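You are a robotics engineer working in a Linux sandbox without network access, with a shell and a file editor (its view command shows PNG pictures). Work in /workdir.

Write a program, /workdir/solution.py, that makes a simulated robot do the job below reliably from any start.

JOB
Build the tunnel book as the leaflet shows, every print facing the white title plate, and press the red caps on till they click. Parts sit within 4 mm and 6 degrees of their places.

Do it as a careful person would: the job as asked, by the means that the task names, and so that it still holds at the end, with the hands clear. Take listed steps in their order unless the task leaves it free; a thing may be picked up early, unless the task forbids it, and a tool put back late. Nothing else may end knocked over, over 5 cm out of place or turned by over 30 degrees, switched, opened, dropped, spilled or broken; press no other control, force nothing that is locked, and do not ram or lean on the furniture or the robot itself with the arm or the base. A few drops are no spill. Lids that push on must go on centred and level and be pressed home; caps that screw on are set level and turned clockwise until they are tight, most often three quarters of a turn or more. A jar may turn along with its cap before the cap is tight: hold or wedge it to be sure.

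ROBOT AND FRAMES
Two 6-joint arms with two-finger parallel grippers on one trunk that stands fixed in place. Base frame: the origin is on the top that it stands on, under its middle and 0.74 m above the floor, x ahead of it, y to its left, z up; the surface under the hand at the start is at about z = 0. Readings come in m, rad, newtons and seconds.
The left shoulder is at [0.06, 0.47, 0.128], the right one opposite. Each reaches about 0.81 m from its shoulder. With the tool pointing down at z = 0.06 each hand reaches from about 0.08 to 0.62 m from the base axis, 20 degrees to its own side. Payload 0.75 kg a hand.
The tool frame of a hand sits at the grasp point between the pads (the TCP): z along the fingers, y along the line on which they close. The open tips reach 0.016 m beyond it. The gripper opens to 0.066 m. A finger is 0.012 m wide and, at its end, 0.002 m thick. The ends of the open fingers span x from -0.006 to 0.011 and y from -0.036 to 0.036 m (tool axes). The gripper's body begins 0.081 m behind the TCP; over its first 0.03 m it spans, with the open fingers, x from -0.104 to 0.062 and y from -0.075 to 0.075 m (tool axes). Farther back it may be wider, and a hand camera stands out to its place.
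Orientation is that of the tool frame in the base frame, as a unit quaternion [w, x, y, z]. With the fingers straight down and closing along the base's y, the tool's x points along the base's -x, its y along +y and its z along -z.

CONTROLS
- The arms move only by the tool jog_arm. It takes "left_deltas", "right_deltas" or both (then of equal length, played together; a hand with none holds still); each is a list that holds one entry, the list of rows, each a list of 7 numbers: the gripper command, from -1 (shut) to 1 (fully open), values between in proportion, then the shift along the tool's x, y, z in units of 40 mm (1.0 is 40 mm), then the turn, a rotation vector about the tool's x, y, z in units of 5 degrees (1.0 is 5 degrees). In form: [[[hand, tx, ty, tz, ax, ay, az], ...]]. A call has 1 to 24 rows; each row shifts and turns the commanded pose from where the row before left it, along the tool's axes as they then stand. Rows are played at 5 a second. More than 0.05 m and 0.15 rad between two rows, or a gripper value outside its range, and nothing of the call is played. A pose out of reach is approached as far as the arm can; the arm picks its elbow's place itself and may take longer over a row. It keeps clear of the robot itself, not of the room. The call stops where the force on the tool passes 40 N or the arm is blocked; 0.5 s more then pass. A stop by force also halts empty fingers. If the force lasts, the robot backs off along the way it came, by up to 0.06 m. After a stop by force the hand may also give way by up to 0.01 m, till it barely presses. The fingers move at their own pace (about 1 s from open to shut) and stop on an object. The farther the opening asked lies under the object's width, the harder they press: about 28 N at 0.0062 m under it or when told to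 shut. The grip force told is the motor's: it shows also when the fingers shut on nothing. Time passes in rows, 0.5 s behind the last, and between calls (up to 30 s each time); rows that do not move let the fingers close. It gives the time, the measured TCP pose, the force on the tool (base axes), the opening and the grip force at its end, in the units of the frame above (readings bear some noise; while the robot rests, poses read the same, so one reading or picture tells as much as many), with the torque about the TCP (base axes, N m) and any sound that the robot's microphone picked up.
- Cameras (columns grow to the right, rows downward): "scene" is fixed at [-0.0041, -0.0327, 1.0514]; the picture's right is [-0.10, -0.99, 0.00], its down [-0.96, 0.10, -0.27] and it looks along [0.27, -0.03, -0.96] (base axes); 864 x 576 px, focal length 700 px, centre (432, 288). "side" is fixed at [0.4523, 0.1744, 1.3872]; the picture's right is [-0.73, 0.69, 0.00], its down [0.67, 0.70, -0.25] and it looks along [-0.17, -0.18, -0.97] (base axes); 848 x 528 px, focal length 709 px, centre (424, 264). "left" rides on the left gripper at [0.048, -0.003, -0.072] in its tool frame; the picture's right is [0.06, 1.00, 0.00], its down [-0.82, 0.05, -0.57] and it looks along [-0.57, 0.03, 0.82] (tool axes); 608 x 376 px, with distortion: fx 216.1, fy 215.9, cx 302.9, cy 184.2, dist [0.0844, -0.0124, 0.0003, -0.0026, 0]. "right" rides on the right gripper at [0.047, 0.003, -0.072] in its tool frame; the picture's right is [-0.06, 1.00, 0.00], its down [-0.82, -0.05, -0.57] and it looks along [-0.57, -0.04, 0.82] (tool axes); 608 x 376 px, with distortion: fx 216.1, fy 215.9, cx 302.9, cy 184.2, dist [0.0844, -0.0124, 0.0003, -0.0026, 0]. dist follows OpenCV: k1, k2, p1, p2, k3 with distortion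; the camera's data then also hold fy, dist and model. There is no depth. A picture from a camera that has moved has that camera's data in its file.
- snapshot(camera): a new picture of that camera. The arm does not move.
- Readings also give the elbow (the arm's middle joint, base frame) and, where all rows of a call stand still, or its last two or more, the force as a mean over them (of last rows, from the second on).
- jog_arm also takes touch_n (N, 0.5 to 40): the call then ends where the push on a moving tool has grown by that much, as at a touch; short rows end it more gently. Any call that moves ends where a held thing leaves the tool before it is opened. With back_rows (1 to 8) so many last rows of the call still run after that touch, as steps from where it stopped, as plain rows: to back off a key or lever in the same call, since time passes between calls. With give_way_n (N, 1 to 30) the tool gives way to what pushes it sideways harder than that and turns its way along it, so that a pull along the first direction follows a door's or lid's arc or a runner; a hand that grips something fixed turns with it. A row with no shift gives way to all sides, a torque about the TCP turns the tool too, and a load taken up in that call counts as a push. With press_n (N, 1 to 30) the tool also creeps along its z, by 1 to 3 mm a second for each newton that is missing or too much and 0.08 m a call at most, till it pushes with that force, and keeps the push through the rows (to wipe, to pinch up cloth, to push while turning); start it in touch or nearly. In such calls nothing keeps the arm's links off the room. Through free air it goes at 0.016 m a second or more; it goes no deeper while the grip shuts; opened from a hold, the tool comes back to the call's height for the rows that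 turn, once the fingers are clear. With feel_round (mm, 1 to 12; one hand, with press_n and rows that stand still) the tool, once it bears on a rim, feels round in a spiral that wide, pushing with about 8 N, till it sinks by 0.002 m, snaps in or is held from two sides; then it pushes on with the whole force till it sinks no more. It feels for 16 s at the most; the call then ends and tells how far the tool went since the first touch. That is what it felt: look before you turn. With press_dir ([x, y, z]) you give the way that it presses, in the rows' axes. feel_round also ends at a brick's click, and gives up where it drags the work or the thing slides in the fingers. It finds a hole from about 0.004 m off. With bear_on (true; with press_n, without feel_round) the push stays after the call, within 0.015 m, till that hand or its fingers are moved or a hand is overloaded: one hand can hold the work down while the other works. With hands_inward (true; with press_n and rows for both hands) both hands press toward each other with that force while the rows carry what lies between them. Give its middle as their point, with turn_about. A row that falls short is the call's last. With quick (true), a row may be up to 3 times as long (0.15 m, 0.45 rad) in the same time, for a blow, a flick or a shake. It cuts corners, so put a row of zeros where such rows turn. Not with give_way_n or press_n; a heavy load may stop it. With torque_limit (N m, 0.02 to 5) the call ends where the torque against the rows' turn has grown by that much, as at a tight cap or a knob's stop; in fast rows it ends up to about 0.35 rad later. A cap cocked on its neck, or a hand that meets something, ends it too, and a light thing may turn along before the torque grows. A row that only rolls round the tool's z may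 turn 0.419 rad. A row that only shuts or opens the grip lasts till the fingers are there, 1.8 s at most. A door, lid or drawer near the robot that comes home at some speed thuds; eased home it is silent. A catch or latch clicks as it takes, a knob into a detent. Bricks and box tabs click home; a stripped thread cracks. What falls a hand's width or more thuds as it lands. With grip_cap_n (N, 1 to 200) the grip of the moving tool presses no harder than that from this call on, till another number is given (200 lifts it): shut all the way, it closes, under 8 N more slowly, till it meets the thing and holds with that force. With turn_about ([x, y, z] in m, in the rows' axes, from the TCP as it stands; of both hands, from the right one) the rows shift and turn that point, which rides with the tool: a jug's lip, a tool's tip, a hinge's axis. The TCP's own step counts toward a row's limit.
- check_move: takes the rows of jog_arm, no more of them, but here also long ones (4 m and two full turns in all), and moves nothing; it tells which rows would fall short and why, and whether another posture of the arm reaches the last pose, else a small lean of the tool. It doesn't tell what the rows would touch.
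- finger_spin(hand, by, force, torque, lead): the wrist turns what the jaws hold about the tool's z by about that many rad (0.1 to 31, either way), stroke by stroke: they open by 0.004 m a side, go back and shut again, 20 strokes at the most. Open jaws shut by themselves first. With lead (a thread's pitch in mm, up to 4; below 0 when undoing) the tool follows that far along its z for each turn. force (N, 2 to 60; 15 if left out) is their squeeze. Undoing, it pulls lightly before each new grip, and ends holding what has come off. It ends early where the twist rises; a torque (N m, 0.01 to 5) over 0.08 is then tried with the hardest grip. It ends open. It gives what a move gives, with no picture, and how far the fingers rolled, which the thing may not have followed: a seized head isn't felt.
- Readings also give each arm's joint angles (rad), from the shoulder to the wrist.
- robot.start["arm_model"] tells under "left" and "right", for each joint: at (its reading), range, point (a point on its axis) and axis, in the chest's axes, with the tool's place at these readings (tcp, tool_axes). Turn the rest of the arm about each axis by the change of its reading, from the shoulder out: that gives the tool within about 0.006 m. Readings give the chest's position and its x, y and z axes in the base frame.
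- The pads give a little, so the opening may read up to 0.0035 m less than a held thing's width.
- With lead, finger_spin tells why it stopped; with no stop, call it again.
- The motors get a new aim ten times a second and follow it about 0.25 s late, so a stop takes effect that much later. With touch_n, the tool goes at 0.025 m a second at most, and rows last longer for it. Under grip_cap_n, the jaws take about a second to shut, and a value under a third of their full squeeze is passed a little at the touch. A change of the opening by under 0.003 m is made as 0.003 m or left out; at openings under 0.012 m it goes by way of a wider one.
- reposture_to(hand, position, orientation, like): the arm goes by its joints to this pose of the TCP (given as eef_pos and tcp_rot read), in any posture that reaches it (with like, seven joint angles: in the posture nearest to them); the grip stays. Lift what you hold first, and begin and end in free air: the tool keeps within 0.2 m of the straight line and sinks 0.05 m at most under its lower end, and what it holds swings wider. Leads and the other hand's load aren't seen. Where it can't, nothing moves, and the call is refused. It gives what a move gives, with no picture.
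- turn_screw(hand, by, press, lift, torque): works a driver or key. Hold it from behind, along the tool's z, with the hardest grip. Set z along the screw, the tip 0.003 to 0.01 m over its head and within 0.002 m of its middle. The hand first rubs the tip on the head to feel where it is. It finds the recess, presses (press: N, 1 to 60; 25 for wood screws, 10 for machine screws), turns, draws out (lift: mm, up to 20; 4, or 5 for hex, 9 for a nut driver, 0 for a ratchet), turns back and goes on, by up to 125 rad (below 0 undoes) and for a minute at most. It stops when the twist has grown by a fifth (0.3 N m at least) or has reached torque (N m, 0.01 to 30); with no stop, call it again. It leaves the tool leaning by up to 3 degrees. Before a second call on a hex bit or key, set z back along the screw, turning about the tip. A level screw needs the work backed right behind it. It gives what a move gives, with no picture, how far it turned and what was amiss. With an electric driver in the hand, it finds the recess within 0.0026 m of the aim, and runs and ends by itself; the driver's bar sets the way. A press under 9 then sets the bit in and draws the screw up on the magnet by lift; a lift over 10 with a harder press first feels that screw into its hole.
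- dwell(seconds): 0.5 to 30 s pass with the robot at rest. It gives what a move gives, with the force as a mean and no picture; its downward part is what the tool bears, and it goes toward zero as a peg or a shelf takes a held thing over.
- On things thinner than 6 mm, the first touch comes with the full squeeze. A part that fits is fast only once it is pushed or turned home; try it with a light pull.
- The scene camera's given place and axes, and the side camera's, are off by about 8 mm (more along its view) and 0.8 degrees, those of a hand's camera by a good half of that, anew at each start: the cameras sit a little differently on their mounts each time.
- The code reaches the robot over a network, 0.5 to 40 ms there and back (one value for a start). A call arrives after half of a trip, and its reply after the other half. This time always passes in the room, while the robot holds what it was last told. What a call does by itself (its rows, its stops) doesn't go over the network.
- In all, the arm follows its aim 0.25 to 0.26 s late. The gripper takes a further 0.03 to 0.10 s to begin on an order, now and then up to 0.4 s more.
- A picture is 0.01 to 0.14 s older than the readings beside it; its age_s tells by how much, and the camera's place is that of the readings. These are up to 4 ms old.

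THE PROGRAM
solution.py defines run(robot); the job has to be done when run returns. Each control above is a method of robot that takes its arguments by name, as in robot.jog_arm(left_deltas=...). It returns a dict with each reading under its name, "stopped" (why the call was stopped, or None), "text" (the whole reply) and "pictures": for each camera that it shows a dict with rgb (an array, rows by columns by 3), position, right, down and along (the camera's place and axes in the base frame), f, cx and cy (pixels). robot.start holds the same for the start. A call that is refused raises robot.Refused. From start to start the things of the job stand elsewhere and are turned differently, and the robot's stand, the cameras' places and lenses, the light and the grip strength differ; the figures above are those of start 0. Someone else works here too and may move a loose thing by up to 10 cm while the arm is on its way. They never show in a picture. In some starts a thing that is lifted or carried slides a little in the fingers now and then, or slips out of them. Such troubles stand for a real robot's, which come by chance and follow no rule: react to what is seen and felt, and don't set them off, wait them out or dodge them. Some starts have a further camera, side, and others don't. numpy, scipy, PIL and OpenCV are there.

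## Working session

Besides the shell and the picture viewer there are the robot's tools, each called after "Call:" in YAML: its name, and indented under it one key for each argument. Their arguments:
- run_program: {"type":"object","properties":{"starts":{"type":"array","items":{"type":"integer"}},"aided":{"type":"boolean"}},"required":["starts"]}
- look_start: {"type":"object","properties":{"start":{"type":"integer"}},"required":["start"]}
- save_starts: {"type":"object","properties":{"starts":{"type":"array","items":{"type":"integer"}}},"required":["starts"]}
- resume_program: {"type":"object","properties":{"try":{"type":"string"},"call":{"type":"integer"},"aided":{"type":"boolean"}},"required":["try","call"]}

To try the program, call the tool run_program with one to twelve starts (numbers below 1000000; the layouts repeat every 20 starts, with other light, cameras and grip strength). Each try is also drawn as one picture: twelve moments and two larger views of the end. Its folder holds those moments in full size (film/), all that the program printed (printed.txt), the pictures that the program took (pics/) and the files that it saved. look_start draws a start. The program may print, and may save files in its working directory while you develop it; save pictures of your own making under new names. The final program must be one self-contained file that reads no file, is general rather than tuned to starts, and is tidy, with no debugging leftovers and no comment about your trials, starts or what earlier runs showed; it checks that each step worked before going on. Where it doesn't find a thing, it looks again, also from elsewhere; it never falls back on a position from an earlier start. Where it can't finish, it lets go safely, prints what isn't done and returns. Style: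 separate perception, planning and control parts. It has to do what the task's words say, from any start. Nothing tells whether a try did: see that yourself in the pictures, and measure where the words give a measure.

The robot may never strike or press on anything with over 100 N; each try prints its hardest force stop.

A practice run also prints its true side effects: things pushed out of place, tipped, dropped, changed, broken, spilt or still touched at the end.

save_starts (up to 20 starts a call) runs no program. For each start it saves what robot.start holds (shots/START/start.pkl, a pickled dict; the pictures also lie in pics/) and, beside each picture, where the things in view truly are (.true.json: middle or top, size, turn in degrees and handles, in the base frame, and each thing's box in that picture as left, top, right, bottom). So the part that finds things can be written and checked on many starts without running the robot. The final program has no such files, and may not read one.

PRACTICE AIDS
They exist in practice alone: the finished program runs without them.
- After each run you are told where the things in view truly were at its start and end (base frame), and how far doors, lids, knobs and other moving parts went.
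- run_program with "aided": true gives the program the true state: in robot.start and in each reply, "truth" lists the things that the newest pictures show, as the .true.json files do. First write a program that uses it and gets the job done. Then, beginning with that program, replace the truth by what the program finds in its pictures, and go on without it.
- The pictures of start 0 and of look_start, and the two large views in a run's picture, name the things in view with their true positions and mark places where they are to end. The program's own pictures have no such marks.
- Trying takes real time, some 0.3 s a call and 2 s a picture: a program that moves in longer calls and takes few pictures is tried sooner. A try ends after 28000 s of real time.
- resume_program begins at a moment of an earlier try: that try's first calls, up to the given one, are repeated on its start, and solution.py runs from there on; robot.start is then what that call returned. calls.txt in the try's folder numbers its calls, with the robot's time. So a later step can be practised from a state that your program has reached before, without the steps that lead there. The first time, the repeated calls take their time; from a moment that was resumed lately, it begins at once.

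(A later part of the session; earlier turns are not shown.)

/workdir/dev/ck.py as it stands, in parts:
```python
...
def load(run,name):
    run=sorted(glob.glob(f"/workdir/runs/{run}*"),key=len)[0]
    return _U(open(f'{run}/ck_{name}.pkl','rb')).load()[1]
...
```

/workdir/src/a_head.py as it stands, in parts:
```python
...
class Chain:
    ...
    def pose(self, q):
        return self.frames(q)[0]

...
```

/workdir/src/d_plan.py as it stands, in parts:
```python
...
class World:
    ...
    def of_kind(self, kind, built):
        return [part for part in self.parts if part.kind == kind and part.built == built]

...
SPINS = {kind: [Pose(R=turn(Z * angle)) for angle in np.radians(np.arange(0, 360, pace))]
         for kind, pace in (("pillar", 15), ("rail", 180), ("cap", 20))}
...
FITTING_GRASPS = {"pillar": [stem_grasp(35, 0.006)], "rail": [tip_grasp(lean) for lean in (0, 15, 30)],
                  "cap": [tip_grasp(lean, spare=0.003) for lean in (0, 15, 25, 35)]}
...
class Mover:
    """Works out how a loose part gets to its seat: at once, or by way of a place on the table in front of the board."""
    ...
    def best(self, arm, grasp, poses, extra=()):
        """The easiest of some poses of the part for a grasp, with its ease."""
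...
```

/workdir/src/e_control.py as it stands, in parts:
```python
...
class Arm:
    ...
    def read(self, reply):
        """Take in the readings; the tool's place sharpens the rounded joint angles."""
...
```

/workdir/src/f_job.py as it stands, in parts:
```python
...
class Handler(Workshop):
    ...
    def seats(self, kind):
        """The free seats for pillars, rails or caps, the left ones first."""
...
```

Call:
run_program:
  starts: [0,1,3,5,6,8,19,2,4,7,11,12]
  aided: true

```text
start 0: the program ran to its end; ended at 517 s after 333 calls; force stops 0; side effects: none; picture: runs/038_start0/film.png
truly, at the start (base frame, m): black scene card middle [0.325, 0.2, 0.071], turned -90.0 degrees; green scene card middle [0.445, 0.2, 0.071], turned -90.0 degrees; teal scene card middle [0.245, 0.2, 0.071], turned -90.0 degrees; blue scene card middle [0.365, 0.2, 0.071], turned -90.0 degrees; purple scene card middle [0.285, 0.2, 0.071], turned -90.0 degrees; orange scene card middle [0.405, 0.2, 0.071], turned -90.0 degrees; pillar middle [0.255, -0.18, 0.08], turned 90.0 degrees; pillar middle [0.315, -0.18, 0.08], turned 90.0 degrees; pillar middle [0.375, -0.18, 0.08], turned 90.0 degrees; pillar middle [0.435, -0.18, 0.08], turned 90.0 degrees; top rail middle [0.335, -0.302, 0.023], turned -90.0 degrees; top rail middle [0.383, -0.419, 0.019], turned -74.0 degrees; red end cap middle [0.185, -0.273, 0.009], turned 177.0 degrees; red end cap middle [0.159, -0.186, 0.009], turned 9.0 degrees; red end cap middle [0.506, -0.245, 0.027], turned 35.0 degrees; red end cap middle [0.472, -0.088, 0.027], turned 53.0 degrees
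truly, at the end (base frame, m): black scene card middle [0.28, -0.03, 0.077], turned -90.0 degrees; green scene card middle [0.302, -0.03, 0.077], turned -90.0 degrees; teal scene card middle [0.326, -0.03, 0.077], turned -90.0 degrees; blue scene card middle [0.346, -0.03, 0.077], turned -90.0 degrees; purple scene card middle [0.368, -0.03, 0.077], turned -90.0 degrees; orange scene card middle [0.39, -0.03, 0.077], turned -90.0 degrees; pillar middle [0.255, -0.18, 0.08], turned 90.0 degrees; pillar middle [0.112, -0.131, 0.062], turned 60.0 degrees; pillar middle [0.151, 0.149, 0.062], turned 106.0 degrees; pillar middle [0.111, 0.147, 0.062], turned 180.0 degrees; top rail middle [0.335, -0.302, 0.023], turned -90.0 degrees; top rail middle [0.15, 0.028, 0.005], turned 0.0 degrees; red end cap middle [0.185, -0.273, 0.009], turned 177.0 degrees; red end cap middle [0.159, -0.186, 0.009], turned 9.0 degrees; red end cap middle [0.506, -0.245, 0.027], turned 35.0 degrees; red end cap middle [0.15, -0.133, 0.009], turned 93.0 degrees
Stopped: the left arm has no way there. Not done: pillar 1, pillar 2, pillar 3, pillar 4, rail 1, rail 2, cap 1, cap 2, cap 3, cap 4, clearing the hands

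start 1: the program ran to its end; ended at 1452 s after 891 calls; force stops 0; side effects: none; picture: runs/038_start1/film.png
truly, at the start (base frame, m): black scene card middle [0.325, 0.25, 0.071], turned -90.0 degrees; green scene card middle [0.445, 0.25, 0.071], turned -90.0 degrees; teal scene card middle [0.245, 0.25, 0.071], turned -90.0 degrees; blue scene card middle [0.365, 0.25, 0.071], turned -90.0 degrees; purple scene card middle [0.285, 0.25, 0.071], turned -90.0 degrees; orange scene card middle [0.405, 0.25, 0.071], turned -90.0 degrees; pillar middle [0.255, -0.13, 0.08], turned 90.0 degrees; pillar middle [0.315, -0.13, 0.08], turned 90.0 degrees; pillar middle [0.375, -0.13, 0.08], turned 90.0 degrees; pillar middle [0.435, -0.13, 0.08], turned 90.0 degrees; top rail middle [0.345, -0.253, 0.023], turned -105.0 degrees; top rail middle [0.418, -0.335, 0.023], turned 98.0 degrees; red end cap middle [0.166, -0.232, 0.009], turned 78.0 degrees; red end cap middle [0.315, -0.192, 0.027], turned 90.0 degrees; red end cap middle [0.479, -0.182, 0.027], turned -34.0 degrees; red end cap middle [0.479, -0.038, 0.027], turned -51.0 degrees
truly, at the end (base frame, m): black scene card middle [0.279, 0.02, 0.077], turned -90.0 degrees; green scene card middle [0.304, 0.021, 0.077], turned -90.0 degrees; teal scene card middle [0.326, 0.02, 0.077], turned -90.0 degrees; blue scene card middle [0.346, 0.021, 0.077], turned -90.0 degrees; purple scene card middle [0.368, 0.021, 0.077], turned -90.0 degrees; orange scene card middle [0.39, 0.021, 0.077], turned -90.0 degrees; pillar middle [0.406, 0.089, 0.086], turned 17.0 degrees; pillar middle [0.185, -0.079, 0.007], turned -179.0 degrees; pillar middle [0.262, 0.089, 0.086], turned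 173.0 degrees; pillar middle [0.406, -0.047, 0.086], turned 146.0 degrees; top rail middle [0.15, 0.032, 0.005], turned 0.0 degrees; top rail middle [0.418, -0.335, 0.023], turned 98.0 degrees; red end cap middle [0.166, -0.232, 0.009], turned 78.0 degrees; red end cap middle [0.149, -0.129, 0.009], turned -129.0 degrees; red end cap middle [0.479, -0.182, 0.027], turned -34.0 degrees; red end cap middle [0.109, -0.13, 0.009], turned -151.0 degrees
Stopped: no pillar can be brought to its seat. Not done: pillar 4, rail 1, rail 2, cap 1, cap 2, cap 3, cap 4, clearing the hands

start 3: the program ran to its end; ended at 1056 s after 757 calls; force stops 0; side effects: none; picture: runs/038_start3/film.png
truly, at the start (base frame, m): black scene card middle [0.325, 0.25, 0.071], turned -90.0 degrees; green scene card middle [0.445, 0.25, 0.071], turned -90.0 degrees; teal scene card middle [0.245, 0.25, 0.071], turned -90.0 degrees; blue scene card middle [0.365, 0.25, 0.071], turned -90.0 degrees; purple scene card middle [0.285, 0.25, 0.071], turned -90.0 degrees; orange scene card middle [0.405, 0.25, 0.071], turned -90.0 degrees; pillar middle [0.255, -0.13, 0.08], turned 90.0 degrees; pillar middle [0.315, -0.13, 0.08], turned 90.0 degrees; pillar middle [0.375, -0.13, 0.08], turned 90.0 degrees; pillar middle [0.435, -0.13, 0.08], turned 90.0 degrees; top rail middle [0.335, -0.252, 0.023], turned -90.0 degrees; top rail middle [0.357, -0.356, 0.023], turned -65.0 degrees; red end cap middle [0.163, -0.188, 0.009], turned -107.0 degrees; red end cap middle [0.232, -0.211, 0.027], turned -58.0 degrees; red end cap middle [0.501, -0.167, 0.027], turned 139.0 degrees; red end cap middle [0.474, 0.098, 0.027], turned -140.0 degrees
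truly, at the end (base frame, m): black scene card middle [0.28, 0.021, 0.077], turned -90.0 degrees; green scene card middle [0.304, 0.02, 0.077], turned -90.0 degrees; teal scene card middle [0.324, 0.021, 0.077], turned -90.0 degrees; blue scene card middle [0.346, 0.02, 0.077], turned -90.0 degrees; purple scene card middle [0.368, 0.021, 0.077], turned -90.0 degrees; orange scene card middle [0.39, 0.02, 0.077], turned -90.0 degrees; pillar middle [0.407, 0.088, 0.086], turned 75.0 degrees; pillar middle [0.263, 0.089, 0.086], turned 77.0 degrees; pillar middle [0.406, -0.047, 0.086], turned 92.0 degrees; pillar middle [0.262, -0.047, 0.086], turned 104.0 degrees; top rail middle [0.335, 0.089, 0.135], turned 90.0 degrees; top rail middle [0.335, -0.048, 0.135], turned -90.0 degrees; red end cap middle [0.407, 0.088, 0.148], turned -145.0 degrees; red end cap middle [0.406, -0.047, 0.148], turned 62.0 degrees; red end cap middle [0.263, -0.047, 0.148], turned 158.0 degrees; red end cap middle [0.263, 0.089, 0.148], turned 99.0 degrees

start 5: the program ran to its end; ended at 1115 s after 779 calls; force stops 0; side effects: none; picture: runs/038_start5/film.png
truly, at the start (base frame, m): black scene card middle [0.325, 0.25, 0.071], turned -90.0 degrees; green scene card middle [0.445, 0.25, 0.071], turned -90.0 degrees; teal scene card middle [0.245, 0.25, 0.071], turned -90.0 degrees; blue scene card middle [0.365, 0.25, 0.071], turned -90.0 degrees; purple scene card middle [0.285, 0.25, 0.071], turned -90.0 degrees; orange scene card middle [0.405, 0.25, 0.071], turned -90.0 degrees; pillar middle [0.255, -0.13, 0.08], turned 90.0 degrees; pillar middle [0.315, -0.13, 0.08], turned 90.0 degrees; pillar middle [0.375, -0.13, 0.08], turned 90.0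 degrees; pillar middle [0.435, -0.13, 0.08], turned 90.0 degrees; top rail middle [0.335, -0.252, 0.023], turned -90.0 degrees; top rail middle [0.367, -0.339, 0.023], turned -70.0 degrees; red end cap middle [0.17, -0.212, 0.009], turned -51.0 degrees; red end cap middle [0.14, -0.155, 0.009], turned 69.0 degrees; red end cap middle [0.486, 0.015, 0.027], turned 25.0 degrees; red end cap middle [0.473, -0.145, 0.027], turned -129.0 degrees
truly, at the end (base frame, m): black scene card middle [0.28, 0.02, 0.077], turned -90.0 degrees; green scene card middle [0.302, 0.019, 0.077], turned -90.0 degrees; teal scene card middle [0.324, 0.019, 0.077], turned -90.0 degrees; blue scene card middle [0.346, 0.019, 0.077], turned -90.0 degrees; purple scene card middle [0.37, 0.019, 0.077], turned -90.0 degrees; orange scene card middle [0.392, 0.019, 0.077], turned -90.0 degrees; pillar middle [0.407, 0.088, 0.086], turned 33.0 degrees; pillar middle [0.263, 0.088, 0.086], turned 105.0 degrees; pillar middle [0.406, -0.048, 0.086], turned 120.0 degrees; pillar middle [0.263, -0.048, 0.086], turned 105.0 degrees; top rail middle [0.336, 0.088, 0.135], turned 89.0 degrees; top rail middle [0.335, -0.049, 0.135], turned -90.0 degrees; red end cap middle [0.407, 0.088, 0.148], turned 47.0 degrees; red end cap middle [0.263, 0.088, 0.148], turned -53.0 degrees; red end cap middle [0.406, -0.048, 0.148], turned -133.0 degrees; red end cap middle [0.263, -0.048, 0.148], turned -90.0 degrees

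start 6: the program ran to its end; ended at 926 s after 553 calls; force stops 0; side effects: none; picture: runs/038_start6/film.png
truly, at the start (base frame, m): black scene card middle [0.325, 0.25, 0.071], turned -90.0 degrees; green scene card middle [0.445, 0.25, 0.071], turned -90.0 degrees; teal scene card middle [0.245, 0.25, 0.071], turned -90.0 degrees; blue scene card middle [0.365, 0.25, 0.071], turned -90.0 degrees; purple scene card middle [0.285, 0.25, 0.071], turned -90.0 degrees; orange scene card middle [0.405, 0.25, 0.071], turned -90.0 degrees; pillar middle [0.255, -0.13, 0.08], turned 90.0 degrees; pillar middle [0.315, -0.13, 0.08], turned 90.0 degrees; pillar middle [0.375, -0.13, 0.08], turned 90.0 degrees; pillar middle [0.435, -0.13, 0.08], turned 90.0 degrees; top rail middle [0.335, -0.252, 0.023], turned -90.0 degrees; top rail middle [0.364, -0.348, 0.023], turned -50.0 degrees; red end cap middle [0.171, -0.14, 0.009], turned -174.0 degrees; red end cap middle [0.223, -0.238, 0.027], turned 179.0 degrees; red end cap middle [0.465, 0.017, 0.027], turned -135.0 degrees; red end cap middle [0.511, -0.181, 0.027], turned -147.0 degrees
truly, at the end (base frame, m): black scene card middle [0.28, 0.02, 0.077], turned -90.0 degrees; green scene card middle [0.303, 0.021, 0.077], turned -90.0 degrees; teal scene card middle [0.324, 0.02, 0.077], turned -90.0 degrees; blue scene card middle [0.346, 0.02, 0.077], turned -90.0 degrees; purple scene card middle [0.37, 0.02, 0.077], turned -90.0 degrees; orange scene card middle [0.39, 0.02, 0.077], turned -90.0 degrees; pillar middle [0.408, 0.089, 0.086], turned 15.0 degrees; pillar middle [0.076, -0.282, 0.007], turned -142.0 degrees; pillar middle [0.11, -0.169, 0.062], turned 168.0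 degrees; pillar middle [0.263, 0.089, 0.086], turned 119.0 degrees; top rail middle [0.15, 0.032, 0.005], turned 0.0 degrees; top rail middle [0.364, -0.348, 0.023], turned -50.0 degrees; red end cap middle [0.171, -0.14, 0.009], turned -174.0 degrees; red end cap middle [0.223, -0.238, 0.027], turned 179.0 degrees; red end cap middle [0.109, -0.129, 0.009], turned 85.0 degrees; red end cap middle [0.511, -0.181, 0.027], turned -147.0 degrees
Stopped: the right arm has no way there. Not done: pillar 3, pillar 4, rail 1, rail 2, cap 1, cap 2, cap 3, cap 4, clearing the hands

start 8: the program ran to its end; ended at 502 s after 321 calls; force stops 0; side effects: none; picture: runs/038_start8/film.png
truly, at the start (base frame, m): black scene card middle [0.325, 0.25, 0.071], turned -90.0 degrees; green scene card middle [0.445, 0.25, 0.071], turned -90.0 degrees; teal scene card middle [0.245, 0.25, 0.071], turned -90.0 degrees; blue scene card middle [0.365, 0.25, 0.071], turned -90.0 degrees; purple scene card middle [0.285, 0.25, 0.071], turned -90.0 degrees; orange scene card middle [0.405, 0.25, 0.071], turned -90.0 degrees; pillar middle [0.255, -0.13, 0.08], turned 90.0 degrees; pillar middle [0.315, -0.13, 0.08], turned 90.0 degrees; pillar middle [0.375, -0.13, 0.08], turned 90.0 degrees; pillar middle [0.435, -0.13, 0.08], turned 90.0 degrees; top rail middle [0.335, -0.252, 0.023], turned -90.0 degrees; top rail middle [0.335, -0.318, 0.023], turned -90.0 degrees; red end cap middle [0.32, -0.209, 0.027], turned 25.0 degrees; red end cap middle [0.177, -0.208, 0.009], turned -52.0 degrees; red end cap middle [0.515, -0.133, 0.027], turned -14.0 degrees; red end cap middle [0.496, -0.034, 0.027], turned 74.0 degrees
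truly, at the end (base frame, m): black scene card middle [0.28, 0.02, 0.077], turned -90.0 degrees; green scene card middle [0.302, 0.02, 0.077], turned -90.0 degrees; teal scene card middle [0.324, 0.021, 0.077], turned -90.0 degrees; blue scene card middle [0.344, 0.021, 0.077], turned -90.0 degrees; purple scene card middle [0.368, 0.02, 0.077], turned -90.0 degrees; orange scene card middle [0.391, 0.021, 0.077], turned -90.0 degrees; pillar middle [0.255, -0.13, 0.08], turned 90.0 degrees; pillar middle [0.109, -0.135, 0.062], turned 73.0 degrees; pillar middle [0.15, 0.147, 0.062], turned 105.0 degrees; pillar middle [0.435, -0.13, 0.08], turned 90.0 degrees; top rail middle [0.151, 0.027, 0.005], turned 0.0 degrees; top rail middle [0.282, -0.308, 0.023], turned -90.0 degrees; red end cap middle [0.32, -0.209, 0.027], turned 25.0 degrees; red end cap middle [0.177, -0.208, 0.009], turned -52.0 degrees; red end cap middle [0.515, -0.133, 0.027], turned -14.0 degrees; red end cap middle [0.15, -0.135, 0.009], turned -25.0 degrees
Stopped: the left arm has no way there. Not done: pillar 1, pillar 2, pillar 3, pillar 4, rail 1, rail 2, cap 1, cap 2, cap 3, cap 4, clearing the hands

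start 19: the program ran to its end; ended at 563 s after 387 calls; force stops 0; side effects: none; picture: runs/038_start19/film.png
truly, at the start (base frame, m): black scene card middle [0.325, 0.2, 0.071], turned -90.0 degrees; green scene card middle [0.445, 0.2, 0.071], turned -90.0 degrees; teal scene card middle [0.245, 0.2, 0.071], turned -90.0 degrees; blue scene card middle [0.365, 0.2, 0.071], turned -90.0 degrees; purple scene card middle [0.285, 0.2, 0.071], turned -90.0 degrees; orange scene card middle [0.405, 0.2, 0.071], turned -90.0 degrees; pillar middle [0.255, -0.18, 0.08], turned 90.0 degrees; pillar middle [0.315, -0.18, 0.08], turned 90.0 degrees; pillar middle [0.375, -0.18, 0.08], turned 90.0 degrees; pillar middle [0.435, -0.18, 0.08], turned 90.0 degrees; top rail middle [0.358, -0.305, 0.023], turned -81.0 degrees; top rail middle [0.417, -0.408, 0.023], turned -91.0 degrees; red end cap middle [0.174, -0.283, 0.009], turned 175.0 degrees; red end cap middle [0.173, -0.199, 0.009], turned 42.0 degrees; red end cap middle [0.518, -0.081, 0.027], turned 142.0 degrees; red end cap middle [0.492, -0.014, 0.027], turned -168.0 degrees
truly, at the end (base frame, m): black scene card middle [0.28, -0.029, 0.077], turned -90.0 degrees; green scene card middle [0.302, -0.029, 0.077], turned -90.0 degrees; teal scene card middle [0.326, -0.03, 0.077], turned -90.0 degrees; blue scene card middle [0.348, -0.029, 0.077], turned -90.0 degrees; purple scene card middle [0.368, -0.029, 0.077], turned -90.0 degrees; orange scene card middle [0.39, -0.03, 0.077], turned -90.0 degrees; pillar middle [0.255, -0.18, 0.08], turned 90.0 degrees; pillar middle [0.111, -0.133, 0.062], turned 90.0 degrees; pillar middle [0.151, 0.15, 0.062], turned 105.0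 degrees; pillar middle [0.111, 0.149, 0.062], turned 164.0 degrees; top rail middle [0.15, 0.029, 0.005], turned 0.0 degrees; top rail middle [0.417, -0.408, 0.023], turned -91.0 degrees; red end cap middle [0.174, -0.283, 0.009], turned 175.0 degrees; red end cap middle [0.173, -0.199, 0.009], turned 42.0 degrees; red end cap middle [0.518, -0.081, 0.027], turned 142.0 degrees; red end cap middle [0.15, -0.132, 0.009], turned 54.0 degrees
Stopped: the left arm has no way there. Not done: pillar 1, pillar 2, pillar 3, pillar 4, rail 1, rail 2, cap 1, cap 2, cap 3, cap 4, clearing the hands

start 2: the program ran to its end; ended at 1067 s after 742 calls; force stops 0; side effects: none; picture: runs/038_start2/film.png
truly, at the start (base frame, m): black scene card middle [0.325, 0.15, 0.071], turned -90.0 degrees; green scene card middle [0.445, 0.15, 0.071], turned -90.0 degrees; teal scene card middle [0.245, 0.15, 0.071], turned -90.0 degrees; blue scene card middle [0.365, 0.15, 0.071], turned -90.0 degrees; purple scene card middle [0.285, 0.15, 0.071], turned -90.0 degrees; orange scene card middle [0.405, 0.15, 0.071], turned -90.0 degrees; pillar middle [0.255, -0.23, 0.08], turned 90.0 degrees; pillar middle [0.315, -0.23, 0.08], turned 90.0 degrees; pillar middle [0.375, -0.23, 0.08], turned 90.0 degrees; pillar middle [0.435, -0.23, 0.08], turned 90.0 degrees; top rail middle [0.335, -0.352, 0.023], turned -90.0 degrees; top rail middle [0.431, -0.44, 0.023], turned 92.0 degrees; red end cap middle [0.16, -0.287, 0.009], turned -162.0 degrees; red end cap middle [0.206, -0.324, 0.027], turned 175.0 degrees; red end cap middle [0.478, -0.213, 0.027], turned -116.0 degrees; red end cap middle [0.512, -0.277, 0.027], turned -179.0 degrees
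truly, at the end (base frame, m): black scene card middle [0.279, -0.08, 0.077], turned -90.0 degrees; green scene card middle [0.301, -0.08, 0.077], turned -90.0 degrees; teal scene card middle [0.323, -0.08, 0.077], turned -90.0 degrees; blue scene card middle [0.345, -0.08, 0.077], turned -90.0 degrees; purple scene card middle [0.367, -0.08, 0.077], turned -90.0 degrees; orange scene card middle [0.389, -0.08, 0.077], turned -90.0 degrees; pillar middle [0.263, -0.148, 0.086], turned 91.0 degrees; pillar middle [0.406, -0.012, 0.086], turned 62.0 degrees; pillar middle [0.262, -0.012, 0.086], turned -11.0 degrees; pillar middle [0.406, -0.148, 0.086], turned 135.0 degrees; top rail middle [0.334, -0.012, 0.135], turned -90.0 degrees; top rail middle [0.335, -0.148, 0.135], turned 91.0 degrees; red end cap middle [0.406, -0.148, 0.148], turned 178.0 degrees; red end cap middle [0.263, -0.012, 0.148], turned -148.0 degrees; red end cap middle [0.406, -0.012, 0.148], turned 148.0 degrees; red end cap middle [0.262, -0.148, 0.148], turned -79.0 degrees

start 4: the program ran to its end; ended at 2060 s after 865 calls; force stops 0; side effects: none; picture: runs/038_start4/film.png
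truly, at the start (base frame, m): black scene card middle [0.275, 0.25, 0.071], turned -90.0 degrees; green scene card middle [0.395, 0.25, 0.071], turned -90.0 degrees; teal scene card middle [0.195, 0.25, 0.071], turned -90.0 degrees; blue scene card middle [0.315, 0.25, 0.071], turned -90.0 degrees; purple scene card middle [0.235, 0.25, 0.071], turned -90.0 degrees; orange scene card middle [0.355, 0.25, 0.071], turned -90.0 degrees; pillar middle [0.205, -0.13, 0.08], turned 90.0 degrees; pillar middle [0.265, -0.13, 0.08], turned 90.0 degrees; pillar middle [0.325, -0.13, 0.08], turned 90.0 degrees; pillar middle [0.385, -0.13, 0.08], turned 90.0 degrees; top rail middle [0.285, -0.252, 0.023], turned -90.0 degrees; top rail middle [0.376, -0.359, 0.023], turned 41.0 degrees; red end cap middle [0.168, -0.22, 0.027], turned -122.0 degrees; red end cap middle [0.109, -0.206, 0.009], turned 86.0 degrees; red end cap middle [0.405, 0.063, 0.027], turned 143.0 degrees; red end cap middle [0.453, 0.021, 0.027], turned -5.0 degrees
truly, at the end (base frame, m): black scene card middle [0.228, 0.02, 0.077], turned -90.0 degrees; green scene card middle [0.252, 0.02, 0.077], turned -90.0 degrees; teal scene card middle [0.274, 0.02, 0.077], turned -90.0 degrees; blue scene card middle [0.296, 0.02, 0.077], turned -90.0 degrees; purple scene card middle [0.318, 0.02, 0.077], turned -90.0 degrees; orange scene card middle [0.34, 0.02, 0.077], turned -90.0 degrees; pillar middle [0.205, -0.13, 0.08], turned 90.0 degrees; pillar middle [0.094, -0.252, 0.007], turned -157.0 degrees; pillar middle [0.125, -0.241, 0.017], turned 46.0 degrees; pillar middle [0.385, -0.13, 0.08], turned 90.0 degrees; top rail middle [0.1, 0.06, 0.005], turned 0.0 degrees; top rail middle [0.376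, -0.359, 0.023], turned 41.0 degrees; red end cap middle [0.202, -0.22, 0.027], turned -100.0 degrees; red end cap middle [0.068, -0.232, 0.009], turned 74.0 degrees; red end cap middle [0.099, -0.132, 0.009], turned 102.0 degrees; red end cap middle [0.058, -0.132, 0.009], turned 135.0 degrees
Stopped: the right arm stopped: out of reach. Not done: pillar 1, pillar 2, pillar 3, pillar 4, rail 1, rail 2, cap 1, cap 2, cap 3, cap 4, clearing the hands

start 7: the program ran to its end; ended at 1103 s after 732 calls; force stops 0; side effects: none; picture: runs/038_start7/film.png
truly, at the start (base frame, m): black scene card middle [0.325, 0.25, 0.071], turned -90.0 degrees; green scene card middle [0.445, 0.25, 0.071], turned -90.0 degrees; teal scene card middle [0.245, 0.25, 0.071], turned -90.0 degrees; blue scene card middle [0.365, 0.25, 0.071], turned -90.0 degrees; purple scene card middle [0.285, 0.25, 0.071], turned -90.0 degrees; orange scene card middle [0.405, 0.25, 0.071], turned -90.0 degrees; pillar middle [0.255, -0.13, 0.08], turned 90.0 degrees; pillar middle [0.315, -0.13, 0.08], turned 90.0 degrees; pillar middle [0.375, -0.13, 0.08], turned 90.0 degrees; pillar middle [0.435, -0.13, 0.08], turned 90.0 degrees; top rail middle [0.335, -0.252, 0.023], turned -90.0 degrees; top rail middle [0.335, -0.318, 0.023], turned -90.0 degrees; red end cap middle [0.159, -0.22, 0.009], turned 33.0 degrees; red end cap middle [0.156, -0.198, 0.009], turned 20.0 degrees; red end cap middle [0.481, -0.144, 0.027], turned -52.0 degrees; red end cap middle [0.488, -0.069, 0.027], turned -24.0 degrees
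truly, at the end (base frame, m): black scene card middle [0.28, 0.021, 0.077], turned -90.0 degrees; green scene card middle [0.304, 0.02, 0.077], turned -90.0 degrees; teal scene card middle [0.325, 0.021, 0.077], turned -90.0 degrees; blue scene card middle [0.347, 0.021, 0.077], turned -90.0 degrees; purple scene card middle [0.37, 0.021, 0.077], turned -90.0 degrees; orange scene card middle [0.39, 0.02, 0.077], turned -90.0 degrees; pillar middle [0.407, 0.089, 0.086], turned 15.0 degrees; pillar middle [0.263, 0.089, 0.086], turned 150.0 degrees; pillar middle [0.406, -0.047, 0.086], turned 121.0 degrees; pillar middle [0.262, -0.047, 0.086], turned 102.0 degrees; top rail middle [0.334, -0.047, 0.135], turned -91.0 degrees; top rail middle [0.334, 0.088, 0.135], turned 90.0 degrees; red end cap middle [0.407, 0.089, 0.148], turned -47.0 degrees; red end cap middle [0.262, 0.089, 0.148], turned -5.0 degrees; red end cap middle [0.263, -0.047, 0.15], turned -12.0 degrees; red end cap middle [0.407, -0.047, 0.148], turned -164.0 degrees

start 11: the program ran to its end; ended at 1156 s after 793 calls; force stops 0; side effects: none; picture: runs/038_start11/film.png
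truly, at the start (base frame, m): black scene card middle [0.325, 0.25, 0.071], turned -90.0 degrees; green scene card middle [0.445, 0.25, 0.071], turned -90.0 degrees; teal scene card middle [0.245, 0.25, 0.071], turned -90.0 degrees; blue scene card middle [0.365, 0.25, 0.071], turned -90.0 degrees; purple scene card middle [0.285, 0.25, 0.071], turned -90.0 degrees; orange scene card middle [0.405, 0.25, 0.071], turned -90.0 degrees; pillar middle [0.255, -0.13, 0.08], turned 90.0 degrees; pillar middle [0.315, -0.13, 0.08], turned 90.0 degrees; pillar middle [0.375, -0.13, 0.08], turned 90.0 degrees; pillar middle [0.435, -0.13, 0.08], turned 90.0 degrees; top rail middle [0.335, -0.252, 0.023], turned -90.0 degrees; top rail middle [0.403, -0.349, 0.023], turned -104.0 degrees; red end cap middle [0.185, -0.156, 0.009], turned 81.0 degrees; red end cap middle [0.177, -0.198, 0.009], turned 20.0 degrees; red end cap middle [0.375, -0.192, 0.027], turned 90.0 degrees; red end cap middle [0.494, -0.121, 0.027], turned 167.0 degrees
truly, at the end (base frame, m): black scene card middle [0.28, 0.02, 0.077], turned -90.0 degrees; green scene card middle [0.304, 0.02, 0.077], turned -90.0 degrees; teal scene card middle [0.326, 0.02, 0.077], turned -90.0 degrees; blue scene card middle [0.346, 0.02, 0.077], turned -90.0 degrees; purple scene card middle [0.368, 0.02, 0.077], turned -90.0 degrees; orange scene card middle [0.39, 0.02, 0.077], turned -90.0 degrees; pillar middle [0.408, 0.089, 0.086], turned 14.0 degrees; pillar middle [0.263, 0.089, 0.086], turned 73.0 degrees; pillar middle [0.407, -0.047, 0.086], turned 117.0 degrees; pillar middle [0.264, -0.047, 0.086], turned 104.0 degrees; top rail middle [0.335, 0.088, 0.135], turned 90.0 degrees; top rail middle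 [0.335, -0.048, 0.135], turned -90.0 degrees; red end cap middle [0.263, 0.089, 0.148], turned 161.0 degrees; red end cap middle [0.407, -0.047, 0.148], turned -172.0 degrees; red end cap middle [0.264, -0.047, 0.148], turned 110.0 degrees; red end cap middle [0.408, 0.089, 0.148], turned -179.0 degrees

start 12: the program ran to its end; ended at 675 s after 389 calls; force stops 0; side effects: none; picture: runs/038_start12/film.png
truly, at the start (base frame, m): black scene card middle [0.325, 0.25, 0.071], turned -90.0 degrees; green scene card middle [0.445, 0.25, 0.071], turned -90.0 degrees; teal scene card middle [0.245, 0.25, 0.071], turned -90.0 degrees; blue scene card middle [0.365, 0.25, 0.071], turned -90.0 degrees; purple scene card middle [0.285, 0.25, 0.071], turned -90.0 degrees; orange scene card middle [0.405, 0.25, 0.071], turned -90.0 degrees; pillar middle [0.255, -0.13, 0.08], turned 90.0 degrees; pillar middle [0.315, -0.13, 0.08], turned 90.0 degrees; pillar middle [0.375, -0.13, 0.08], turned 90.0 degrees; pillar middle [0.435, -0.13, 0.08], turned 90.0 degrees; top rail middle [0.335, -0.252, 0.023], turned -90.0 degrees; top rail middle [0.403, -0.364, 0.021], turned 102.0 degrees; red end cap middle [0.357, -0.212, 0.027], turned -100.0 degrees; red end cap middle [0.156, -0.204, 0.009], turned 63.0 degrees; red end cap middle [0.47, -0.123, 0.027], turned 15.0 degrees; red end cap middle [0.505, -0.192, 0.027], turned -175.0 degrees
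truly, at the end (base frame, m): black scene card middle [0.28, 0.02, 0.077], turned -90.0 degrees; green scene card middle [0.304, 0.021, 0.077], turned -90.0 degrees; teal scene card middle [0.326, 0.02, 0.077], turned -90.0 degrees; blue scene card middle [0.346, 0.02, 0.077], turned -90.0 degrees; purple scene card middle [0.368, 0.021, 0.077], turned -90.0 degrees; orange scene card middle [0.392, 0.021, 0.077], turned -90.0 degrees; pillar middle [0.255, -0.13, 0.08], turned 90.0 degrees; pillar middle [0.089, -0.351, 0.007], turned 58.0 degrees; pillar middle [0.099, -0.341, 0.007], turned 57.0 degrees; pillar middle [0.104, -0.327, 0.007], turned -123.0 degrees; top rail middle [0.335, -0.252, 0.023], turned -90.0 degrees; top rail middle [0.149, 0.03, 0.005], turned -180.0 degrees; red end cap middle [0.149, -0.132, 0.009], turned 40.0 degrees; red end cap middle [0.107, -0.135, 0.009], turned -108.0 degrees; red end cap middle [0.472, -0.19, 0.027], turned 16.0 degrees; red end cap middle [0.505, -0.192, 0.027], turned -175.0 degrees
Stopped: the left arm has no way there. Not done: pillar 1, pillar 2, pillar 3, pillar 4, rail 1, rail 2, cap 1, cap 2, cap 3, cap 4, clearing the hands
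```

```bash
cd /workdir && dev/sum.sh 12 4; grep -A12 "STEP 13 pillar 1 0" runs/038_start0/dbg.txt | cut -c1-160; diff <(sed -n '/^def ease/,/^def viewpoints/p' src_037/d_plan.py) <(sed -n '/^def ease/,/^def viewpoints/p' src/d_plan.py); sed -n '/def allot/,/def lay_out/p' src_037/f_job.py; sed -n '/def best/,/def spots/p' src_037/d_plan.py
```

```text
== runs/038_start0 22 steps; last: [333 517s] STEP 13  0 | Stopped: the left arm has no way there. Not done: pillar 1, pillar 2, pillar 3, pillar 4, rail 1, rail 2, cap 1, cap 2, cap 3, cap 4, clearing the han
[273 405s] TROUBLE the right arm has no way there
[333 517s] TROUBLE the left arm has no way there
[333 517s] TROUBLE the left arm has no way there
[333 517s] TROUBLE the left arm has no way there
== runs/038_start1 26 steps; last: [889 1441s] STEP 16  0 | Stopped: no pillar can be brought to its seat. Not done: pillar 4, rail 1, rail 2, cap 1, cap 2, cap 3, cap 4, clearing the hands 
[468 702s] TROUBLE a pillar didn't enter its hole
[573 864s] TROUBLE no pillar can be brought to its seat
[618 949s] TROUBLE no pillar can be brought to its seat
[663 1034s] TROUBLE no pillar can be brought to its seat
== runs/038_start11 29 steps; last: [791 1147s] STEP 23 clearing the hands 0 | 
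[253 379s] TROUBLE a card didn't enter its slot
[512 772s] TROUBLE a rail didn't go over its pins
[524 786s] TROUBLE a rail didn't go over its pins
[571 863s] TROUBLE a pin wasn't seen
== runs/038_start12 22 steps; last: [389 675s] STEP 13  0 | Stopped: the left arm has no way there. Not done: pillar 1, pillar 2, pillar 3, pillar 4, rail 1, rail 2, cap 1, cap 2, cap 3, cap 4, clearing the han
[333 554s] TROUBLE the right arm stopped: out of reach
[389 675s] TROUBLE the left arm has no way there
[389 675s] TROUBLE the left arm has no way there
[389 675s] TROUBLE the left arm has no way there
== runs/038_start19 22 steps; last: [387 564s] STEP 13  0 | Stopped: the left arm has no way there. Not done: pillar 1, pillar 2, pillar 3, pillar 4, rail 1, rail 2, cap 1, cap 2, cap 3, cap 4, clearing the han
[317 444s] TROUBLE the right arm has no way there
[322 448s] TROUBLE the right arm has no way there
[387 564s] TROUBLE the left arm has no way there
[387 564s] TROUBLE the left arm has no way there
== runs/038_start2 25 steps; last: [740 1059s] STEP 23 clearing the hands 0 | 
[402 600s] TROUBLE no pillar can be brought to its seat
== runs/038_start3 28 steps; last: [755 1048s] STEP 23 clearing the hands 0 | 
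[207 300s] TROUBLE a card didn't enter its slot
[219 314s] TROUBLE a card didn't enter its slot
[530 764s] TROUBLE a rail doesn't sit in its seat
[574 822s] TROUBLE a cap didn't go over its pin
== runs/038_start4 23 steps; last: [863 2053s] STEP 13  0 | Stopped: the right arm stopped: out of reach. Not done: pillar 1, pillar 2, pillar 3, pillar 4, rail 1, rail 2, cap 1, cap 2, cap 3, cap 4, clearing t
[125 227s] TROUBLE the fingers met something at a cap
[393 680s] TROUBLE a pillar wasn't found
[444 816s] TROUBLE a pillar wasn't found
[607 1284s] TROUBLE a pillar wasn't found
== runs/038_start5 25 steps; last: [777 1107s] STEP 23 clearing the hands 0 | 
[216 352s] TROUBLE a card didn't enter its slot
== runs/038_start6 24 steps; last: [552 922s] STEP 15  0 | Stopped: the right arm has no way there. Not done: pillar 3, pillar 4, rail 1, rail 2, cap 1, cap 2, cap 3, cap 4, clearing the hands 
[521 859s] TROUBLE no pillar can be brought to its seat
[552 922s] TROUBLE the right arm has no way there
[552 922s] TROUBLE the right arm has no way there
[552 922s] TROUBLE the right arm has no way there
== runs/038_start7 25 steps; last: [730 1095s] STEP 23 clearing the hands 0 | 
[238 390s] TROUBLE a card didn't enter its slot
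== runs/038_start8 22 steps; last: [321 502s] STEP 13  0 | Stopped: the left arm has no way there. Not done: pillar 1, pillar 2, pillar 3, pillar 4, rail 1, rail 2, cap 1, cap 2, cap 3, cap 4, clearing the han
[321 502s] TROUBLE the left arm has no way there
[321 502s] TROUBLE the left arm has no way there
[321 502s] TROUBLE the left arm has no way there
[321 502s] TROUBLE the left arm has no way there
[258 379s] STEP 13 pillar 1 0
[258 379s] allot pillar [-100]
[258 379s] shift right pillar [ -20. -150.   18.] [-225.  -100.5    0.5] [0. 0. 1.] 0.93
[260 384s]   go right [ -20.  -153.4  160.9] 26
[263 390s]   before pillar 92 98 [ 0.4  0.9 -0.1  8.1 -2.3  0.1]
[264 392s]     settled 0 [-0.  -0.5 -0.9]
[265 393s]     settled 0 [-0.  -0.1  0.2]
[266 394s]   gripped 12.60
[269 397s]   in hand 55 85 [ 0.   1.3  0.1 23.1 -0.7 -0.3] at [ -18.5 -147.9   58.6]
[269 397s]   go right [-225.  -104.3   83.3] 24
[272 404s]   in hand 64 79 [ -0.1  -1.5   1.4 -31.1   1.7   1.4] at [-226.2 -103.7   40.1]
[273 405s]     settled 0 [ 0.1 -0.1 -0.3]
[273 405s] TROUBLE the right arm has no way there
12c12
<     tips = np.concatenate([tips + lift * rise * Z for lift in (0, 0.5, 1)])
---
>     tips = np.concatenate([tips + lift * rise * upward(tool) for lift in (0, 0.5, 1)])
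18c18
< def viewpoints(arm, target, distance, azimuths, obstacles):
---
> def viewpoints(arm, part, azimuths, obstacles):
    def allot(self, kind, extra=()):
        """Share the loose parts out among the free seats: for each seat its part's mover, and the transfer if there is one."""
        self.find_loose_parts()
        movers, seats = [Mover(self.world, part) for part in self.world.of_kind(kind, False)], self.seats(kind)
        if kind == "pillar":
            movers, seats = movers[:1], seats[:1]
        table = [[mover.direct(mover.part.pose, seat, extra) for mover in movers] for seat in seats]
        eases = np.array([[min(transfer.ease, Mover.GOOD) if transfer else -1 for transfer in row] for row in table])
        dbg('allot', kind, eases.ravel() * 100)
        return [(seats[i], movers[j], table[i][j]) for i, j in zip(*linear_sum_assignment(-eases))]

    def lay_out(self):
    def best(self, arm, grasp, poses, extra=()):
        """The easiest of some poses of the part for a grasp, with its ease."""
        key = (arm.side, id(grasp), len(extra), np.array([np.c_[pose.R, pose.p] for pose in poses]).tobytes())
            bearers = self.world.of_kind("pillar", True) + self.world.of_kind("rail", True) if poses[0].p[2] > RAIL_Z + 0.004 else []
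            obstacles = self.world.standing(arm, self.part, *bearers) + list(extra)
            level = [pose for pose in poses if self.kind == "rail" or abs(pose.R[2, 1]) < 0.1]
            eases = [ease(arm, pose @ grasp, OPENINGS[self.kind], obstacles) for pose in level]
            rolls = [abs(arm.calibration.solve(pose @ grasp)[5]) if value else 0 for pose, value in zip(level, eases)]
            slants = [abs(np.sin(2 * np.arccos(np.clip(pose.R[2, 2], -1, 1)))) for pose in level]
            choice = np.argmax(eases - 0.01 * np.array(rolls) - 0.3 * np.array(slants)) if level else None
            self.known[key] = (eases[choice], level[choice]) if level else (0.0, None)

    def transfer(self, grasps, source, places, extra=()):
        """The first good transfer by either arm from a pose to one of the places, else the best that is fair."""
        fair = []
        for grasp in grasps:
            for arm in sorted(self.world.arms, key=lambda arm: np.linalg.norm(arm.shoulder - places[0].p)):
                taking, spun = self.best(arm, grasp, [source @ spin for spin in SPINS[self.kind]], extra)
                if taking >= self.FAIR:
                    giving, place = self.best(arm, grasp, places)
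                    caution = 0.7 ** min(2, self.world.setbacks.count((arm, grasp)))
                    fair.append(Transfer(min(taking, giving) * caution, arm, self.part, grasp, spun, place))
                    if fair[-1].ease >= self.GOOD:
                        return fair[-1]
        return max((transfer for transfer in fair if transfer.ease >= self.FAIR), key=lambda t: t.ease, default=None)

    def direct(self, source, seat, extra=()):
        if source.R[2, 2] < 0.995:
            return None
        return self.transfer(FITTING_GRASPS[self.kind], source, [seat @ spin for spin in SPINS[self.kind]], extra)

    def spots(self):
```

```bash
cd /workdir && cat > dev/t_x.py <<'E'
exec(open('/workdir/dev/ck.py').read())
for run in ('038_start0','038_start8','038_start12','038_start4','038_start5','037_start12','037_start4'):
    b=load(run,'13'); w=b.world
    for p in w.of_kind('pillar',False):
        m=Mover(w,p); g=FITTING_GRASPS['pillar'][0]
        print(run,p.pose.p*1e3,[(a.side,round(m.best(a,g,[p.pose@s for s in SPINS['pillar']])[0],2),[round(m.best(a,g,[seat@s for s in SPINS['pillar']])[0],2) for seat in b.seats('pillar')]) for a in w.arms])
E
python3 dev/t_x.py; grep -A3 "STEP 13 pillar 1 0" runs/037_start{4,12}/dbg.txt
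```

```text
038_start0 [ -20. -150.   18.] [('left', 0.0, [1.0, 1.0, 0.0, np.float64(0.52)]), ('right', np.float64(0.93), [0.0, 1.0, 0.0, np.float64(0.52)])]
038_start0 [  40. -150.   18.] [('left', 0.0, [1.0, 1.0, 0.0, np.float64(0.52)]), ('right', np.float64(0.93), [0.0, 1.0, 0.0, np.float64(0.52)])]
038_start0 [ 100. -150.   18.] [('left', 0.0, [1.0, 1.0, 0.0, np.float64(0.52)]), ('right', 1.0, [0.0, 1.0, 1.0, np.float64(0.52)])]
038_start0 [ -80. -150.   18.] [('left', np.float64(0.56), [1.0, 1.0, 0.0, np.float64(0.91)]), ('right', 1.0, [0.0, 1.0, 0.0, 1.0])]
038_start8 [ -20. -150.   18.] [('left', 0.0, [1.0, 1.0, 0.0, np.float64(0.52)]), ('right', np.float64(0.93), [0.0, np.float64(0.82), 0.0, np.float64(0.52)])]
038_start8 [  40. -150.   18.] [('left', 0.0, [1.0, 1.0, 0.0, np.float64(0.52)]), ('right', np.float64(0.93), [0.0, np.float64(0.82), 0.0, np.float64(0.52)])]
038_start8 [ 100. -150.   18.] [('left', 0.0, [1.0, 1.0, 0.0, np.float64(0.52)]), ('right', 1.0, [0.0, np.float64(0.82), np.float64(0.49), np.float64(0.52)])]
038_start8 [ -80. -150.   18.] [('left', 1.0, [1.0, 1.0, 0.0, 1.0]), ('right', 1.0, [0.0, np.float64(0.82), 0.0, 1.0])]
038_start12 [ -20. -150.   18.] [('left', 0.0, [1.0, 1.0, 0.0, np.float64(0.52)]), ('right', np.float64(0.93), [0.0, np.float64(0.88), 0.0, np.float64(0.52)])]
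038_start12 [  40. -150.   18.] [('left', 0.0, [1.0, 1.0, 0.0, np.float64(0.52)]), ('right', np.float64(0.93), [0.0, np.float64(0.88), 0.0, np.float64(0.52)])]
038_start12 [ 100. -150.   18.] [('left', 0.0, [1.0, 1.0, 0.0, np.float64(0.52)]), ('right', 1.0, [0.0, np.float64(0.88), np.float64(0.49), np.float64(0.52)])]
038_start12 [ -80. -150.   18.] [('left', 1.0, [1.0, 1.0, 0.0, 1.0]), ('right', 1.0, [0.0, np.float64(0.88), 0.0, 1.0])]
038_start4 [ -20. -150.   18.] [('left', 0.0, [1.0, 1.0, 0.0, np.float64(0.52)]), ('right', np.float64(0.93), [0.0, np.float64(0.9), 0.0, np.float64(0.52)])]
038_start4 [  40. -150.   18.] [('left', 0.0, [1.0, 1.0, 0.0, np.float64(0.52)]), ('right', np.float64(0.93), [0.0, np.float64(0.9), 0.0, np.float64(0.52)])]
038_start4 [ 100. -150.   18.] [('left', np.float64(0.46), [1.0, 1.0, 0.0, np.float64(0.52)]), ('right', 1.0, [0.0, np.float64(0.9), 1.0, np.float64(0.52)])]
038_start4 [ -80. -150.   18.] [('left', 1.0, [1.0, 1.0, 0.0, 1.0]), ('right', 1.0, [0.0, np.float64(0.9), 0.0, 1.0])]
038_start5 [ -20. -150.   18.] [('left', 0.0, [1.0, 1.0, 0.0, np.float64(0.52)]), ('right', np.float64(0.93), [0.0, np.float64(0.88), 0.0, np.float64(0.52)])]
038_start5 [  40. -150.   18.] [('left', 0.0, [1.0, 1.0, 0.0, np.float64(0.52)]), ('right', np.float64(0.93), [0.0, np.float64(0.88), 0.0, np.float64(0.52)])]
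038_start5 [ 100. -150.   18.] [('left', 0.0, [1.0, 1.0, 0.0, np.float64(0.52)]), ('right', 1.0, [0.0, np.float64(0.88), np.float64(0.49), np.float64(0.52)])]
038_start5 [ -80. -150.   18.] [('left', 1.0, [1.0, 1.0, 0.0, 1.0]), ('right', 1.0, [0.0, np.float64(0.88), 0.0, 1.0])]
037_start12 [ -20. -150.   18.] [('left', 0.0, [1.0, 1.0, 0.0, np.float64(0.52)]), ('right', np.float64(0.93), [0.0, np.float64(0.88), 0.0, np.float64(0.52)])]
037_start12 [  40. -150.   18.] [('left', 0.0, [1.0, 1.0, 0.0, np.float64(0.52)]), ('right', np.float64(0.93), [0.0, np.float64(0.88), 0.0, np.float64(0.52)])]
037_start12 [ 100. -150.   18.] [('left', 0.0, [1.0, 1.0, 0.0, np.float64(0.52)]), ('right', 1.0, [0.0, np.float64(0.88), np.float64(0.49), np.float64(0.52)])]
037_start12 [ -80. -150.   18.] [('left', 1.0, [1.0, 1.0, 0.0, 1.0]), ('right', 1.0, [0.0, np.float64(0.88), 0.0, 1.0])]
037_start4 [ -20. -150.   18.] [('left', 0.0, [1.0, 1.0, 0.0, np.float64(0.52)]), ('right', np.float64(0.93), [0.0, np.float64(0.81), 0.0, np.float64(0.52)])]
037_start4 [  40. -150.   18.] [('left', 0.0, [1.0, 1.0, 0.0, np.float64(0.52)]), ('right', np.float64(0.93), [0.0, np.float64(0.81), 0.0, np.float64(0.52)])]
037_start4 [ 100. -150.   18.] [('left', np.float64(0.48), [1.0, 1.0, 0.0, np.float64(0.52)]), ('right', 1.0, [0.0, np.float64(0.81), 1.0, np.float64(0.52)])]
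037_start4 [ -80. -150.   18.] [('left', 1.0, [1.0, 1.0, 0.0, 1.0]), ('right', 1.0, [0.0, np.float64(0.81), 0.0, 1.0])]
runs/037_start4/dbg.txt:[337 530s] STEP 13 pillar 1 0
runs/037_start4/dbg.txt-[337 530s] allot pillar [-100]
runs/037_start4/dbg.txt-[337 530s] shift right pillar [ -20. -150.   18.] [-185.  -191.4    0.5] [0. 0. 1.] 0.93
runs/037_start4/dbg.txt-[339 535s]   go right [ -20.  -153.4  160.9] 25
--
runs/037_start12/dbg.txt:[283 427s] STEP 13 pillar 1 0
runs/037_start12/dbg.txt-[283 427s] allot pillar [-100]
runs/037_start12/dbg.txt-[283 427s] shift right pillar [ -20. -150.   18.] [-185.  -190.     0.5] [0. 0. 1.] 0.93
runs/037_start12/dbg.txt-[285 432s]   go right [ -20.  -153.4  160.9] 25
```

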